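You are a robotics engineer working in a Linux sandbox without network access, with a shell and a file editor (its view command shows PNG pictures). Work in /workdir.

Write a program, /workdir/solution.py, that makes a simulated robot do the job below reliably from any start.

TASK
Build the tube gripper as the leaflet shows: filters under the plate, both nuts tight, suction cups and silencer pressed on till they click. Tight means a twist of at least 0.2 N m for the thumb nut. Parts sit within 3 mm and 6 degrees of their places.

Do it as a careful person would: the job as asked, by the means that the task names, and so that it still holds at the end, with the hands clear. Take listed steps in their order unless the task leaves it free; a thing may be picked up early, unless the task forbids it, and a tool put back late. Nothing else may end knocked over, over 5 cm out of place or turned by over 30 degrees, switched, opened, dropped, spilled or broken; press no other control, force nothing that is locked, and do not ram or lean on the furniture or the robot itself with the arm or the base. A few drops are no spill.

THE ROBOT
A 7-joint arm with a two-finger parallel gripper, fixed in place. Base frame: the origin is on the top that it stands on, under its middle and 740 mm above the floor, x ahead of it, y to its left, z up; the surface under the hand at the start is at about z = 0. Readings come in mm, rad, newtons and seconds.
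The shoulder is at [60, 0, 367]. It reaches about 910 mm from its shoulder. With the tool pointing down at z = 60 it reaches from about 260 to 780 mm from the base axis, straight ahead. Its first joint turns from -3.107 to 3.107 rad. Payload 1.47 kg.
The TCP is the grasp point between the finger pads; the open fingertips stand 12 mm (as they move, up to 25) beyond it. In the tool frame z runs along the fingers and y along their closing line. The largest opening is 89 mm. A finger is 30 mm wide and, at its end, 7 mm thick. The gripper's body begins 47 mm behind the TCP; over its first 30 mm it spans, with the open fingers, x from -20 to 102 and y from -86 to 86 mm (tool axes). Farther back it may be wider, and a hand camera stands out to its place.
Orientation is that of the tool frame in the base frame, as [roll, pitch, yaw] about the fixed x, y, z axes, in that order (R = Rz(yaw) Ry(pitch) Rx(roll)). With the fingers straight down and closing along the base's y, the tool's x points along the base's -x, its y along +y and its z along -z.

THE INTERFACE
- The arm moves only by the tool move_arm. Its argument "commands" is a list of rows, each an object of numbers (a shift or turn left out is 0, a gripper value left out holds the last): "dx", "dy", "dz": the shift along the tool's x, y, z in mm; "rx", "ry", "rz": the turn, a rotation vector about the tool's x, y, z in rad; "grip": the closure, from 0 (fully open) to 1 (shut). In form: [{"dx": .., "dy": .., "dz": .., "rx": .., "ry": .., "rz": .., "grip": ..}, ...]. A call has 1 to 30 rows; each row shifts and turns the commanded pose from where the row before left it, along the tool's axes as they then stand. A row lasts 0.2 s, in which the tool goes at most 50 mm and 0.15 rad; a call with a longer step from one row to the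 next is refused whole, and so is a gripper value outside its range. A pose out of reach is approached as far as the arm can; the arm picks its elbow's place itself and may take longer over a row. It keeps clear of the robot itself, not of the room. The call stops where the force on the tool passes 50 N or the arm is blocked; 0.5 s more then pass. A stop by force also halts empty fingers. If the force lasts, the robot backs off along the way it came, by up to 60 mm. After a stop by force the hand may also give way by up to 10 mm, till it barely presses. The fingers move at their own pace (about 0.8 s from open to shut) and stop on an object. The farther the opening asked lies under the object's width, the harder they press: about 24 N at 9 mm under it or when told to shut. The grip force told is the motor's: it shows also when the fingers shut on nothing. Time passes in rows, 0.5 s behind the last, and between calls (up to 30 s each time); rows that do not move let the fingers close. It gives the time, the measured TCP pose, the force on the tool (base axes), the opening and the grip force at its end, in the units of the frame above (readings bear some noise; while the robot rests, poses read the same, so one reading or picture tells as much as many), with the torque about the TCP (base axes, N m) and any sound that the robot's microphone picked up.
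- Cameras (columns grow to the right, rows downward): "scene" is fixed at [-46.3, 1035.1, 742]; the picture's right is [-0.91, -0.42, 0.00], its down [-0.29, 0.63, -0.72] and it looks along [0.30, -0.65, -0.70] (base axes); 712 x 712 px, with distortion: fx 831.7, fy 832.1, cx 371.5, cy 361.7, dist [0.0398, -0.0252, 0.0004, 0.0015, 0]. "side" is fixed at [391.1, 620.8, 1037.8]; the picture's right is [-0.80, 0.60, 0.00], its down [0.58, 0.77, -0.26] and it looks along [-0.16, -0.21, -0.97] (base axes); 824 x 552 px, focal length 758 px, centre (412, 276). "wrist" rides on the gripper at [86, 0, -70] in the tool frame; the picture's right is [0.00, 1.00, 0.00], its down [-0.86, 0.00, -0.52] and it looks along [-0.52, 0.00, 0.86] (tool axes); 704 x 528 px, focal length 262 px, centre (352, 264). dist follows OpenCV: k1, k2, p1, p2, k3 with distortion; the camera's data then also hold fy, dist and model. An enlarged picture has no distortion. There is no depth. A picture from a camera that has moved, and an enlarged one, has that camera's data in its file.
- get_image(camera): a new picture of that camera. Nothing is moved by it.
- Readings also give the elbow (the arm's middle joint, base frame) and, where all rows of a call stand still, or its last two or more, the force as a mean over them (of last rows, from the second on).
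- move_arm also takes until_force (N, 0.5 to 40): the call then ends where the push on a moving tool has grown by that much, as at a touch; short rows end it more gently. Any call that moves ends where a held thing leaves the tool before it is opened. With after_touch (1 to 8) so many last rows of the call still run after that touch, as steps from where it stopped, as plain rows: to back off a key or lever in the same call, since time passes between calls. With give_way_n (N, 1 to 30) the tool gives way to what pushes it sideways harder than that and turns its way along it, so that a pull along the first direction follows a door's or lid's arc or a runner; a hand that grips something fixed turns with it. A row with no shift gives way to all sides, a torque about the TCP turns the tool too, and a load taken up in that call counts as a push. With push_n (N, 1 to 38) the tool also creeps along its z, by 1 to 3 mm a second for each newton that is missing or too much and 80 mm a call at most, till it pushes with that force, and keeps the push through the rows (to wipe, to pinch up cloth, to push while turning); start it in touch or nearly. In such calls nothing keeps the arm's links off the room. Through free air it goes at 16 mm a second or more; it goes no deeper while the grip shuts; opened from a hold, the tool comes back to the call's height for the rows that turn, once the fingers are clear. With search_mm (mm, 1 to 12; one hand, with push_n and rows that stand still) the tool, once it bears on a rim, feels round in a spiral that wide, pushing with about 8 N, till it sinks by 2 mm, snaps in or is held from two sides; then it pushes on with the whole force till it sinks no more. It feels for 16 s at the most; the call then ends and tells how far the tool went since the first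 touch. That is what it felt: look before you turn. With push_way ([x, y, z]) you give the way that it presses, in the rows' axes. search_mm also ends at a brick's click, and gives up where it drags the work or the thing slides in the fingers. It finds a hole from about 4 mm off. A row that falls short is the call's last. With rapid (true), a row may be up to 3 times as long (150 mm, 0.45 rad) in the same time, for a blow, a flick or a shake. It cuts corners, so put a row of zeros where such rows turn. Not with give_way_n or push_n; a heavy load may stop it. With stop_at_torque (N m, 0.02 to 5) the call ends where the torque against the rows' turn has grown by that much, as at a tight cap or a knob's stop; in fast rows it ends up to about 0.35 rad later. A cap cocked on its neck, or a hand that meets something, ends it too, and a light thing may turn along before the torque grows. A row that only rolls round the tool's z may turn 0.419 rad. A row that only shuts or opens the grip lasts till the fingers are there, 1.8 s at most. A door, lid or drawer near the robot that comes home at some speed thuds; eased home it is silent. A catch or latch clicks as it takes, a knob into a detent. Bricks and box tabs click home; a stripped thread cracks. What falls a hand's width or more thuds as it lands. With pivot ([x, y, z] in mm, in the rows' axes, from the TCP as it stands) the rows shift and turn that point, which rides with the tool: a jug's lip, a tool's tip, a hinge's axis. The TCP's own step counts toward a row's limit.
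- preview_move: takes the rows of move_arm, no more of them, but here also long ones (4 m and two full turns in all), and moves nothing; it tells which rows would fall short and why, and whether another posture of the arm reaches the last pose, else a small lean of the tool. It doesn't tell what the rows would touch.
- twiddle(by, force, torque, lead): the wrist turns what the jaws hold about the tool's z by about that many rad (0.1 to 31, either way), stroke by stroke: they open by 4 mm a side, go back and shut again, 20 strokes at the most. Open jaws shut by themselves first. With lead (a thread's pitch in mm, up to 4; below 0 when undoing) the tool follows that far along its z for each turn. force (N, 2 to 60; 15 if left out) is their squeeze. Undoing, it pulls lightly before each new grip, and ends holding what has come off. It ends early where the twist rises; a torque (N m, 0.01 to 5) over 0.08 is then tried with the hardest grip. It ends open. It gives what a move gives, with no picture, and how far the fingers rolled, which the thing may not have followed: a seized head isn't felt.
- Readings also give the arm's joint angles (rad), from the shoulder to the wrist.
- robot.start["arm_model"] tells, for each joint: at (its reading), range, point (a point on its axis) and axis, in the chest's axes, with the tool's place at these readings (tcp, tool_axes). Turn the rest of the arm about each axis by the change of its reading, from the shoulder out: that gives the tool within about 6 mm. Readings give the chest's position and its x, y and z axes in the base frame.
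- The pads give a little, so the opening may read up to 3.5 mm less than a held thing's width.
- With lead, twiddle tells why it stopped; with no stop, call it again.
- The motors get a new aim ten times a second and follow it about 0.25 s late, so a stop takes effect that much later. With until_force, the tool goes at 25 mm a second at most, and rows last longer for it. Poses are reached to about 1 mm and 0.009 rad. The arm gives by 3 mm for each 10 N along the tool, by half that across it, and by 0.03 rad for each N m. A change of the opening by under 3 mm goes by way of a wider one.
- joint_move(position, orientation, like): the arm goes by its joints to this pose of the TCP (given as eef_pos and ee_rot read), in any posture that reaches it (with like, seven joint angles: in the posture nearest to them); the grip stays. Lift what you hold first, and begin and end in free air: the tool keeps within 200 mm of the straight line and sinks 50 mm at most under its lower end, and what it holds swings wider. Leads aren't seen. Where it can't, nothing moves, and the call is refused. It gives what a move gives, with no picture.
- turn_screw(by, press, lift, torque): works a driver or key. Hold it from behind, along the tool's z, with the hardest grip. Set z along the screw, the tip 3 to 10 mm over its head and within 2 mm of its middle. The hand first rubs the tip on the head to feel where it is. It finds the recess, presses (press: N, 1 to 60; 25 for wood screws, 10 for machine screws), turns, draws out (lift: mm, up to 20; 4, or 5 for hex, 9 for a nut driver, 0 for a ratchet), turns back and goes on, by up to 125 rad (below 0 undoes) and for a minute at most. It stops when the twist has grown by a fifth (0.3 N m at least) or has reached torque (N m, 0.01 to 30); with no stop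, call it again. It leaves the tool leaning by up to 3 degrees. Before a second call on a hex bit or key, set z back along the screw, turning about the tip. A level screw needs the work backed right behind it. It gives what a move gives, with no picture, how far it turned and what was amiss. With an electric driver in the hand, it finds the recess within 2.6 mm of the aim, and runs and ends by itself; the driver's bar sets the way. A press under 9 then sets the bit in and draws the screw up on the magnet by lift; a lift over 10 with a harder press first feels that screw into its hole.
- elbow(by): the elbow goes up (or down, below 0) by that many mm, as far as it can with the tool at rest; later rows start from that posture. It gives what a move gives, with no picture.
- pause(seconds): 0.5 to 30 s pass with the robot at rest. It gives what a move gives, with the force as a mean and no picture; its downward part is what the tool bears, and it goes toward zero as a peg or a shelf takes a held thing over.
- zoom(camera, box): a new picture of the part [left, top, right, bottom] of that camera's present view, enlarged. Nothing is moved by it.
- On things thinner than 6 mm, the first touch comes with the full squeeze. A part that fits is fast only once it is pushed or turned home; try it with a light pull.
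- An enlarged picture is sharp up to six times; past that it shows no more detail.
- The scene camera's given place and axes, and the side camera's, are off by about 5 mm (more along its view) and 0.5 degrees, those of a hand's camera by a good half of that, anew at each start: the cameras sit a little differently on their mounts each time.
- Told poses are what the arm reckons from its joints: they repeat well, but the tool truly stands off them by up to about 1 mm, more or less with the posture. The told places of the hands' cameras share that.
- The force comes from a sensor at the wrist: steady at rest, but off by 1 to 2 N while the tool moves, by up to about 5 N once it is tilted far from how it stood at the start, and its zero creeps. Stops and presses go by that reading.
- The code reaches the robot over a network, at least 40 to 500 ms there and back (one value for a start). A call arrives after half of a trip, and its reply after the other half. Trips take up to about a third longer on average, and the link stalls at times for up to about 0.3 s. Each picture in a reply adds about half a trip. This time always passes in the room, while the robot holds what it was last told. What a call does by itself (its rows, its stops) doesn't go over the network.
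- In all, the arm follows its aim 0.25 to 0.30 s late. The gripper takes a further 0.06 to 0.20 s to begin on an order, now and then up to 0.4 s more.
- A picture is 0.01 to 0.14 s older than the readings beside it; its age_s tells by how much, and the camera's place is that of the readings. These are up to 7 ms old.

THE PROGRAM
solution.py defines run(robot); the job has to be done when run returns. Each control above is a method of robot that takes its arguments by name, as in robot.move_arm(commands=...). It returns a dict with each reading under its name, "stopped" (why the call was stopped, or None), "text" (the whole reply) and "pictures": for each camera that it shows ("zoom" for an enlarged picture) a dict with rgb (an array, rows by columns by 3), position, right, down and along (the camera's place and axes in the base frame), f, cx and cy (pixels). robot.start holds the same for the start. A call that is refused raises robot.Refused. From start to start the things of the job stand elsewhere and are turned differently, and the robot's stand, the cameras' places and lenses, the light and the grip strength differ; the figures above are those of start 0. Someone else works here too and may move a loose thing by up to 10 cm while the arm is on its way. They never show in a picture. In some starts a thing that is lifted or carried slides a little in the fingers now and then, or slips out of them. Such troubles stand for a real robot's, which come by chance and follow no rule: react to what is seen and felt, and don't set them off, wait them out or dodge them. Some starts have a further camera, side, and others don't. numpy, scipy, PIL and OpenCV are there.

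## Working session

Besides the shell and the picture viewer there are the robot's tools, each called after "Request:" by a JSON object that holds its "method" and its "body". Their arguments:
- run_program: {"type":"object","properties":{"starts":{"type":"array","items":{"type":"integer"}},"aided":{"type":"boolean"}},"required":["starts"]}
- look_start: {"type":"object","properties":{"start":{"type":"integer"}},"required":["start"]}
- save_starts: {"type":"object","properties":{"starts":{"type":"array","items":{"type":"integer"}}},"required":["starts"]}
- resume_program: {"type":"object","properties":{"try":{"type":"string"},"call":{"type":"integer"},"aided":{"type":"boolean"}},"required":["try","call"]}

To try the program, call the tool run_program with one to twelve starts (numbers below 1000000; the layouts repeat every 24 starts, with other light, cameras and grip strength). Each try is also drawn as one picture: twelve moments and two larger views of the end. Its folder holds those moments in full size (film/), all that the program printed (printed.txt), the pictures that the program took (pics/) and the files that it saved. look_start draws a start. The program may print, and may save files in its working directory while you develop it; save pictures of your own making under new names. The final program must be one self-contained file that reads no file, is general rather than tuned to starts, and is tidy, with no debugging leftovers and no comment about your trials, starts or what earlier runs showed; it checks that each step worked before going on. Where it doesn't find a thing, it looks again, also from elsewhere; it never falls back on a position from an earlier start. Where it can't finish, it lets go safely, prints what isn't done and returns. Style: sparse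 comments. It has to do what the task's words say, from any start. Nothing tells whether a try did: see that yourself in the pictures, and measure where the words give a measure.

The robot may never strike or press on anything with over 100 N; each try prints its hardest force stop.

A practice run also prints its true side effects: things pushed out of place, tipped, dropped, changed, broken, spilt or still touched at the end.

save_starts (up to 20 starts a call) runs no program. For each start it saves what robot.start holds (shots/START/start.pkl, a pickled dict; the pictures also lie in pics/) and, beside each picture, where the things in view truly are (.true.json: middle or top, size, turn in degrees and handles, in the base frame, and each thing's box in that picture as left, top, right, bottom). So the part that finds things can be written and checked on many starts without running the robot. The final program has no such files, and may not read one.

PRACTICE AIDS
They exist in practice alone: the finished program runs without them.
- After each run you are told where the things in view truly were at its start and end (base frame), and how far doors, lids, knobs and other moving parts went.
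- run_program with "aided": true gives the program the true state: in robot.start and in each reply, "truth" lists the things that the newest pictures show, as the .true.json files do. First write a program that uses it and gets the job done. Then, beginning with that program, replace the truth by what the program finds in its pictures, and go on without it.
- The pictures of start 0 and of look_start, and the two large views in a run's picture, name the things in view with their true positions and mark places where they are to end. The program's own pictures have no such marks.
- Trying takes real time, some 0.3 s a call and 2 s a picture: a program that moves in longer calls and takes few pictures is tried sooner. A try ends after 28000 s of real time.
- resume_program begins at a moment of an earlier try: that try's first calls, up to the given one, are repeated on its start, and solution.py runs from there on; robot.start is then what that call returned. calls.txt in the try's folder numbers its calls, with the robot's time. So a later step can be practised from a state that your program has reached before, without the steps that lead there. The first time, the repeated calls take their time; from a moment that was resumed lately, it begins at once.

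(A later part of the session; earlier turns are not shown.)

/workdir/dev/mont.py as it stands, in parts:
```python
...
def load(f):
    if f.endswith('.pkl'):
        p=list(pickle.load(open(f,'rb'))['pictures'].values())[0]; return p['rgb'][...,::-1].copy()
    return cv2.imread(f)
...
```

```bash
cd /workdir && ls && ls dev runs && cat dev/base.py && cat dev/vis.py && cat dev/tools.py && cat dev/mont.py
```

```text
dev
pics
runs
shots
solution.py
start0
tmp
dev:
ba_body.py
base.py
mont.py
tools.py
vis.py

runs:
003_start0
004_start0
005_start0
006_start0
007_start0
008_start0
009_start0
010_start0
011_start0
012_start0
013_start5
014_start5
import numpy as np, cv2, pickle
from scipy.spatial.transform import Rotation as Rot

def down(yaw):
    """Tool pointing down, its x axis at this bearing."""
    c, s = np.cos(yaw), np.sin(yaw)
    return np.array([[c, s, 0], [s, -c, 0], [0, 0, -1.0]])

class Arm:
    def __init__(self, robot):
        self.r = robot
        self.take(robot.start)
        self.n = 0
    def take(self, rep):
        self.rep = rep
        if 'eef_pos' in rep:
            self.p = np.array(rep['eef_pos'], float)
            self.R = Rot.from_euler('xyz', rep['ee_rot']).as_matrix()
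        return rep
    def rows(self, p, R, step=45, astep=0.14, grip=None):
        p = np.array(p, float)
        rv = Rot.from_matrix(self.R.T @ R).as_rotvec()
        n = int(max(1, np.ceil(np.linalg.norm(p - self.p) / step), np.ceil(np.linalg.norm(rv) / astep)))
        out = []
        for i in range(n):
            Ri = self.R @ Rot.from_rotvec(rv * i / n).as_matrix()
            d = Ri.T @ (p - self.p) / n
            row = dict(dx=d[0], dy=d[1], dz=d[2], rx=rv[0] / n, ry=rv[1] / n, rz=rv[2] / n)
            if grip is not None: row['grip'] = grip
            out.append({k: float(v) for k, v in row.items()})
        return out
    def go(self, p, R=None, step=45, grip=None, **kw):
        R = self.R if R is None else R
        rows = self.rows(p, R, step, grip=grip)
        while rows:
            rep = self.take(self.r.move_arm(commands=rows[:30], **kw)); rows = rows[30:]
        print('go', np.round(p, 1), '->', self.p, 'F', rep['force'], 'w', rep['gripper_width'], rep['stopped'], 'ang', np.round(Rot.from_matrix(self.R.T @ R).as_rotvec(), 4))
        return rep
    def save(self, rep, name):
        pickle.dump(rep, open(name + '.pkl', 'wb'))

CAM = np.array([86, 0, -70.0])
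def proj(pic, P):
    d = np.array(P, float) - pic['position']
    z = d @ pic['along']
    return pic['cx'] + pic['f'] * (d @ pic['right']) / z, pic['cy'] + pic['f'] * (d @ pic['down']) / z

def wzoom(a, P, size, name):
    c = a.p + a.R @ CAM
    pic = dict(position=c, right=a.R @ [0, 1, 0], down=a.R @ [-0.8575, 0, -0.5145], along=a.R @ [-0.5145, 0, 0.8575], f=262, cx=352, cy=264)
    u, v = proj(pic, P)
    h = max(44, size / 2 * 262 / ((P - c) @ pic['along']))
    w = h * 4 / 3
    u = np.clip(u, w, 704 - w); v = np.clip(v, h, 528 - h)
    r = a.r.zoom(camera='wrist', box=[int(u - w), int(v - h), int(u + w), int(v + h)])
    r['tool'] = (a.p, a.R)
    a.save(r, name)

def view(a, P, yaw, dist, off=0.4, tilt=0.0):
    """camera at dist from P, seeing it `off` rad from the tool's z"""
    R = down(yaw) @ Rot.from_rotvec([0, tilt, 0]).as_matrix()
    ray = R @ [-np.sin(off), 0, np.cos(off)]
    return a.go(np.array(P) - dist * ray - R @ CAM, R)

def tell(tag, r):
    skip = ('stopped', 'text', 'truth', 'pictures', 'joint angles', 'elbow', 'chest position', 'chest axes', "joints allow a turn about the tool's z of", 'arm_model')
    print(tag, '|', '; '.join(f'{k}={v}' for k, v in r.items() if k not in skip), '| STOP' if r['stopped'] else '', r['stopped'] or '')
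def mv(a, tag, rows, **kw):
    r = a.take(a.r.move_arm(commands=rows, **kw)); tell(tag, r); return r
def G(w): return float(np.clip(1 - w / 88.8, 0, 1))
def fine(a, p, R=None, **kw):
    R = a.R if R is None else R
    rows = a.rows(p, R, **kw) + [{}]
    a.take(a.r.move_arm(commands=rows))
    for i in range(3):
        e = np.array(p) - a.p; ea = Rot.from_matrix(a.R.T @ R).as_rotvec()
        if np.linalg.norm(e) < .25 and np.linalg.norm(ea) < .003: break
        a.take(a.r.move_arm(commands=a.rows(p, R) + [{}]))
    print('fine', np.round(p, 1), i, np.round(a.p - p, 2), np.round(Rot.from_matrix(a.R.T @ R).as_rotvec(), 4))
def szoom(a, P, size, name, cam='scene'):
    S = a.r.start['pictures'].get(cam) or a.r.get_image(camera=cam)['pictures'][cam]
    a.r.start['pictures'][cam] = S
    u, v = proj(S, P); h = max(60, size / 2 * S['f'] / np.linalg.norm(S['position'] - P))
    r = a.r.zoom(camera=cam, box=[int(max(0,u-h)), int(max(0,v-h)), int(min(712,u+h)), int(min(712,v+h))]); r['tool'] = (a.p, a.R); a.save(r, name)

def tell(tag, r):
    skip = ('stopped', 'text', 'truth', 'pictures', 'joint angles', 'elbow', 'chest position', 'chest axes', "joints allow a turn about the tool's z of", 'arm_model', 'time_s', 'eef_pos', 'ee_rot', 'force', 'ft_torque', 'gripper_width', 'grasp_force', 'mean force')
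    print(tag, f"t={r['time_s']} p={r['eef_pos']} F={r['force']} T={r['ft_torque']} w={r['gripper_width']} gf={r['grasp_force']}", '; '.join(f'{k}={str(v)[:150]}' for k, v in r.items() if k not in skip))
def tip(w): return 24.6 - 57 + np.sqrt(57**2 - ((w - 17) / 2)**2)
def fine(a, p, R=None, **kw):
    R = a.R if R is None else R
    a.take(a.r.move_arm(commands=a.rows(p, R, **kw) + [{}]))
    if np.linalg.norm(p - a.p) > .6: a.take(a.r.move_arm(commands=a.rows(p, R) + [{}]))
def tr(a, name):
    r = a.r.get_image(camera='scene')
    print('   truth', [(t['centre'], t['tilt'], t['yaw']) for t in r['truth'] if t['name'] == name])
import numpy as np, cv2
from scipy.optimize import least_squares
from scipy.spatial.transform import Rotation

def turn(v):
    return cv2.Rodrigues(np.asarray(v, float))[0]

class Picture:
    def __init__(self, data, mount=None):
        self.rgb = data['rgb']
        self.told = np.array(data['position'], float), np.column_stack([data['right'], data['down'], data['along']])
        self.f = np.array([data['f'], data.get('fy', data['f'])])
        self.mid = np.array([data['cx'], data['cy']]) - 0.5
        self.size = np.array(self.rgb.shape[1::-1])
        self.smooth = cv2.GaussianBlur(np.sqrt(self.rgb.astype(np.float32) + 4) * 16, (0, 0), 1.0)
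        self.mount(np.zeros(6) if mount is None else mount)
    def mount(self, m):
        self.pos = self.told[0] + self.told[1] @ m[:3]
        self.axes = self.told[1] @ turn(m[3:])
    def project(self, P):
        c = (P - self.pos) @ self.axes
        return c[..., :2] / np.maximum(c[..., 2:], 1) * self.f + self.mid
    def sample(self, img, uv):
        uv = uv.astype(np.float32)
        return cv2.remap(img, uv[..., 0], uv[..., 1], cv2.INTER_LINEAR, borderMode=cv2.BORDER_REPLICATE)

def circle(c, r, n=32):
    a = np.arange(n) * 2 * np.pi / n
    u = np.column_stack([np.cos(a), np.sin(a), 0 * a])
    return np.array(c) + r * u, np.column_stack([-u[:, 1], u[:, 0], 0 * a])
def line(a, b, n):
    a, b = np.array(a, float), np.array(b, float)
    t = (np.arange(n)[:, None] + .5) / n
    return a + t * (b - a), np.tile((b - a) / np.linalg.norm(b - a), (n, 1))
def rect(x0, x1, y0, y1, z, n, m):
    return [line([x0, y0, z], [x1, y0, z], n), line([x0, y1, z], [x1, y1, z], n), line([x0, y0, z], [x0, y1, z], m), line([x1, y0, z], [x1, y1, z], m)]
def join(items):
    return np.vstack([i[0] for i in items]), np.vstack([i[1] for i in items])

def snap(pic, P, T, reach):
    uv = pic.project(P); t = pic.project(P + 0.1 * T) - uv
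    t /= np.linalg.norm(t, axis=1, keepdims=True) + 1e-9
    n = t[:, ::-1] * [1, -1]
    s = np.arange(-np.ceil(reach) - 2, np.ceil(reach) + 2.1, 0.5)
    prof = sum(pic.sample(pic.smooth, uv[:, None] + s[None, :, None] * n[:, None] + k * t[:, None]) for k in (-1.5, 0, 1.5)) / 3
    g = np.linalg.norm(prof[:, 2:] - prof[:, :-2], axis=2); s = s[1:-1]
    peak = (g[:, 1:-1] >= g[:, 2:]) & (g[:, 1:-1] > g[:, :-2])
    sc = np.minimum(g[:, 1:-1], 12 + .2 * g[:, 1:-1]) * peak * np.exp(-.5 * (s[1:-1] / reach) ** 2 * 2)
    i = sc.argmax(1) + 1; k = np.arange(len(i))
    a, b, c = g[k, i - 1], g[k, i], g[k, i + 1]
    off = s[i] + 0.25 * (a - c) / np.minimum(a - 2 * b + c, -1e-6)
    ok = (sc.max(1) > 0) & (b > 3) & (uv > 3).all(1) & (uv < pic.size - 4).all(1)
    return uv + np.clip(off, -reach-2, reach+2)[:, None] * n, n, ok
import pickle, numpy as np, cv2
def L(f, cam=None):
    r = pickle.load(open(f, 'rb'))
    return r['pictures'][cam] if cam else list(r['pictures'].values())[0]
def ray(p, u, v):
    d = p['along'] + (u - p['cx']) / p['f'] * p['right'] + (v - p['cy']) / p['f'] * p['down']
    return d / np.linalg.norm(d)
def tri(obs):
    A = np.zeros((3, 3)); b = np.zeros(3)
    for p, u, v in obs:
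        d = ray(p, u, v); M = np.eye(3) - np.outer(d, d); A += M; b += M @ p['position']
    return np.linalg.solve(A, b)
def onz(p, u, v, z):
    d = ray(p, u, v); return p['position'] + d * (z - p['position'][2]) / d[2]
import sys,pickle,cv2,numpy as np
def load(f):
    if f.endswith('.pkl'):
        p=list(pickle.load(open(f,'rb'))['pictures'].values())[0]; return p['rgb'][...,::-1].copy()
    return cv2.imread(f)
out,cols=sys.argv[1],int(sys.argv[2]); sc=float(sys.argv[3])
ims=[cv2.resize(load(f),None,fx=sc,fy=sc,interpolation=cv2.INTER_AREA) for f in sys.argv[4:]]
H=max(i.shape[0] for i in ims); W=max(i.shape[1] for i in ims)
rows=(len(ims)+cols-1)//cols
M=np.zeros((H*rows,W*cols,3),np.uint8)
for k,(i,f) in enumerate(zip(ims,sys.argv[4:])):
    cv2.putText(i,f.split('/')[-1][:-4],(3,14),0,0.45,(0,255,255),1)
    M[k//cols*H:k//cols*H+i.shape[0],k%cols*W:k%cols*W+i.shape[1]]=i
cv2.imwrite(out,M)
```

View /workdir/start0/pics/000_scene.png

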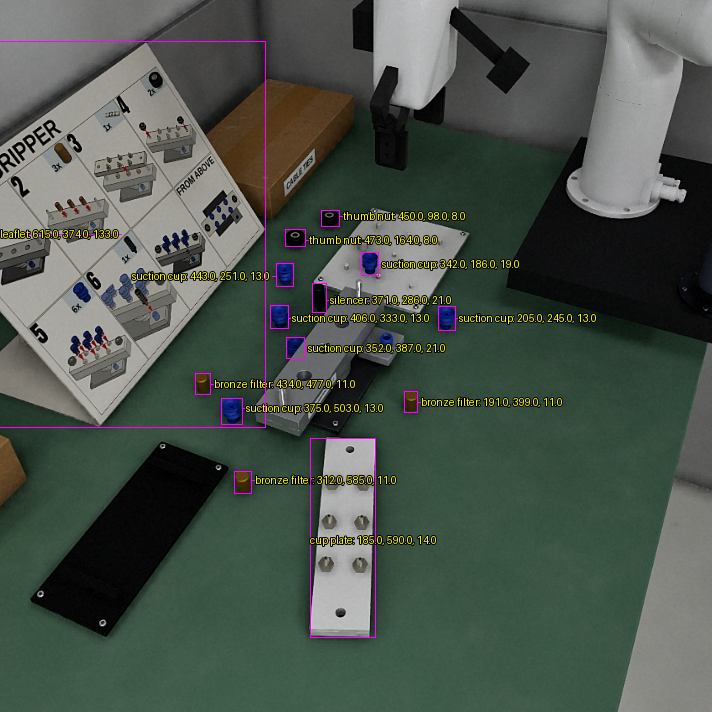

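View /workdir/start0/pics/000_wrist.png

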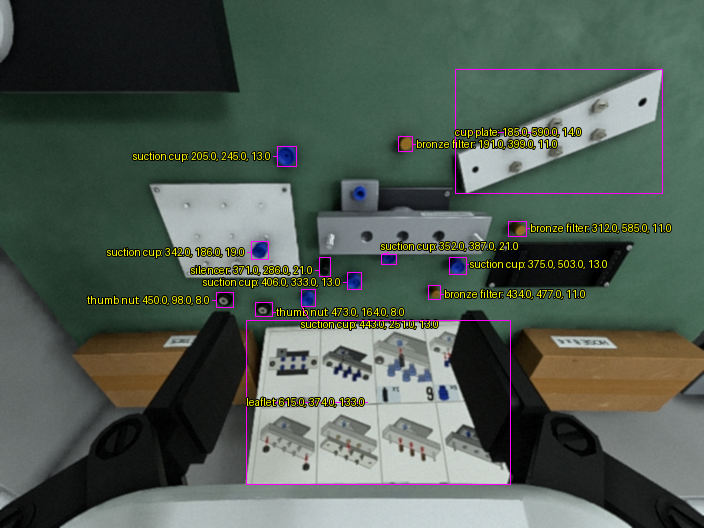

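```bash
cd /workdir && ls shots/0 shots/0/pics tmp | head -100; python3 - <<'E'
import pickle,json,numpy as np
for s in range(24):
    st=pickle.load(open(f'shots/{s}/start.pkl','rb'))
    print(s, list(st['pictures']), st['eef_pos'], np.round(st['joint angles'],2), st['chest position'])
print(st.keys()); print(st['arm_model'])
E
```

```text
shots/0:
pics
start.pkl

shots/0/pics:
000_scene.json
000_scene.png
000_scene.true.json
000_side.json
000_side.png
000_side.true.json
000_wrist.json
000_wrist.png
000_wrist.true.json

tmp:
leaf.png
m.png
m0.npy
m2.png
s0.png
s1.png
s2.png
s3.png
w0.png
w1.png
w2.png
w3.png
0 ['scene', 'wrist', 'side'] [231.8, 327.2, 318.6] [ 0.95 -0.33  0.13  2.4   0.05  1.07 -2.09] [0.1, -0.0, 367.0]
1 ['scene', 'wrist', 'side'] [366.9, 290.4, 379.2] [ 0.68 -0.18  0.08  2.09  0.01  1.24 -2.4 ] [-0.1, -0.1, 367.0]
2 ['scene', 'wrist', 'side'] [290.0, 341.6, 330.6] [ 0.87 -0.19  0.1   2.24  0.02  1.1  -2.18] [-0.1, 0.1, 366.9]
3 ['scene', 'wrist', 'side'] [414.6, 0.8, 378.5] [ 1.33 -0.9  -0.94  2.25 -0.69  1.55 -2.49] [-0.1, 0.1, 367.0]
4 ['scene', 'wrist', 'side'] [445.0, 127.2, 279.4] [ 1.62 -0.47 -1.21  2.33 -0.51  1.06 -2.42] [-0.0, 0.2, 367.1]
5 ['scene', 'wrist', 'side'] [438.7, -145.3, 321.4] [-1.06 -0.26  0.65  2.27  0.18  1.08  2.63] [0.0, -0.0, 367.2]
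6 ['scene', 'wrist', 'side'] [529.8, 0.5, 379.5] [ 1.73 -0.7  -1.35  1.88 -0.68  1.48 -2.62] [-0.2, -0.2, 367.2]
7 ['scene', 'wrist', 'side'] [480.4, -39.8, 348.0] [ 1.51 -0.91 -1.2   2.1  -0.82  1.51 -2.57] [0.0, 0.1, 367.1]
8 ['scene', 'wrist', 'side'] [259.4, 438.8, 339.2] [ 1.05  0.03  0.1   1.97 -0.    1.14 -1.99] [-0.1, -0.2, 366.9]
9 ['scene', 'wrist', 'side'] [405.9, -222.2, 329.7] [-0.7  -0.2   0.12  2.24  0.03  1.1   2.55] [0.1, -0.1, 367.0]
10 ['scene', 'wrist', 'side'] [77.4, -491.3, 302.6] [-1.48  0.1  -0.06  2.    0.01  1.04  1.6 ] [0.0, 0.2, 367.3]
11 ['scene', 'wrist', 'side'] [475.5, -243.1, 284.6] [-0.9   0.09  0.38  2.07 -0.04  0.99  2.64] [0.1, -0.0, 367.0]
12 ['scene', 'wrist', 'side'] [332.0, -198.9, 336.9] [-0.9  -0.48  0.23  2.45  0.12  1.16  2.4 ] [0.0, -0.1, 367.2]
13 ['scene', 'wrist', 'side'] [284.8, -315.9, 348.2] [-1.05 -0.29  0.09  2.28  0.03  1.15  2.16] [0.1, 0.3, 366.9]
14 ['scene', 'wrist', 'side'] [463.1, 20.2, 331.2] [ 1.57  1.09 -1.99  2.18  0.94  1.6   2.42] [-0.1, 0.0, 367.0]
15 ['scene', 'wrist', 'side'] [370.7, -278.6, 332.7] [-0.86 -0.18  0.12  2.21  0.02  1.1   2.39] [-0.1, 0.0, 366.8]
16 ['scene', 'wrist', 'side'] [427.7, 319.4, 346.4] [ 0.59  0.05  0.13  1.93 -0.    1.17 -2.42] [-0.1, 0.0, 367.0]
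17 ['scene', 'wrist', 'side'] [371.5, 129.1, 382.9] [ 1.2  -0.63 -0.63  2.32 -0.36  1.36 -2.4 ] [-0.1, -0.1, 367.0]
18 ['scene', 'wrist', 'side'] [-6.2, 417.6, 345.7] [ 1.62 -0.17  0.1   2.17  0.02  1.14 -1.43] [0.0, 0.0, 367.1]
19 ['scene', 'wrist', 'side'] [322.0, 232.0, 282.1] [ 0.74 -0.35 -0.01  2.53 -0.    0.96 -2.41] [0.1, -0.1, 367.0]
20 ['scene', 'wrist', 'side'] [440.7, 99.6, 342.2] [ 1.6  -0.7  -1.09  2.23 -0.63  1.34 -2.35] [0.1, 0.1, 366.8]
21 ['scene', 'wrist', 'side'] [219.6, -318.4, 309.7] [-1.18 -0.36  0.07  2.46  0.03  1.05  2.01] [0.1, -0.0, 367.0]
22 ['scene', 'wrist', 'side'] [433.9, -262.7, 291.5] [-0.6  -0.   -0.01  2.15  0.    0.99  2.53] [-0.1, 0.3, 366.9]
23 ['scene', 'wrist', 'side'] [432.4, 313.7, 356.6] [ 0.6   0.04  0.11  1.91 -0.    1.19 -2.44] [0.1, 0.0, 367.1]
dict_keys(['stopped', 'text', 'time_s', 'eef_pos', 'ee_rot', 'force', 'ft_torque', 'gripper_width', 'grasp_force', 'joint angles', 'elbow', 'chest position', 'chest axes', 'pictures', 'arm_model'])
{'at': [0.59533, 0.03892, 0.10647, 1.90956, -0.00489, 1.19381, -2.43788], 'range': [[-3.05433, 3.05433], [-2.02458, 2.05949], [-3.05433, 3.05433], [-0.05236, 3.15905], [-3.05433, 3.05433], [-1.65806, 3.10669], [-3.05433, 3.05433]], 'point': [[60.0, 0.0, 0.0], [60.0, 0.0, 0.0], [69.5, 6.4, 292.8], [109.5, 40.3, 290.8], [374.4, 264.4, 236.5], [374.4, 264.4, 236.5], [432.3, 313.5, 139.5]], 'axis': [[0.0, 0.0, 1.0], [-0.5608, 0.8279, 0.0], [0.0323, 0.0219, 0.9992], [-0.6455, 0.7638, 0.0041], [0.709, 0.6012, -0.3687], [-0.6469, 0.7626, -0.0005], [-0.0001, -0.0007, -1.0]], 'slides': [False, False, False, False, False, False, False], 'tcp': [432.3, 313.4, -10.3], 'tool_axes': [[-1.0, 0.0002, 0.0001], [0.0002, 1.0, -0.0007], [-0.0001, -0.0007, -1.0]]}
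```

```bash
cd /workdir && python3 - <<'E'
import pickle,cv2,numpy as np
for cam,sc in (('scene',0.7),('wrist',0.7)):
  for k in range(2):
    ims=[]
    for s in range(12*k,12*k+12):
        st=pickle.load(open(f'shots/{s}/start.pkl','rb'))
        im=cv2.resize(st['pictures'][cam]['rgb'][...,::-1],None,fx=sc,fy=sc,interpolation=cv2.INTER_AREA)
        cv2.putText(im,str(s),(5,20),0,0.7,(0,255,255),2); ims.append(im)
    H=max(i.shape[0] for i in ims);W=max(i.shape[1] for i in ims)
    M=np.zeros((H*3,W*4,3),np.uint8)
    for j,i in enumerate(ims): M[j//4*H:j//4*H+i.shape[0],j%4*W:j%4*W+i.shape[1]]=i
    cv2.imwrite(f'tmp/all_{cam}{k}.png',M); print(M.shape)
E
```

```text
(1494, 1992, 3)
(1494, 1992, 3)
(1110, 1972, 3)
(1110, 1972, 3)
```

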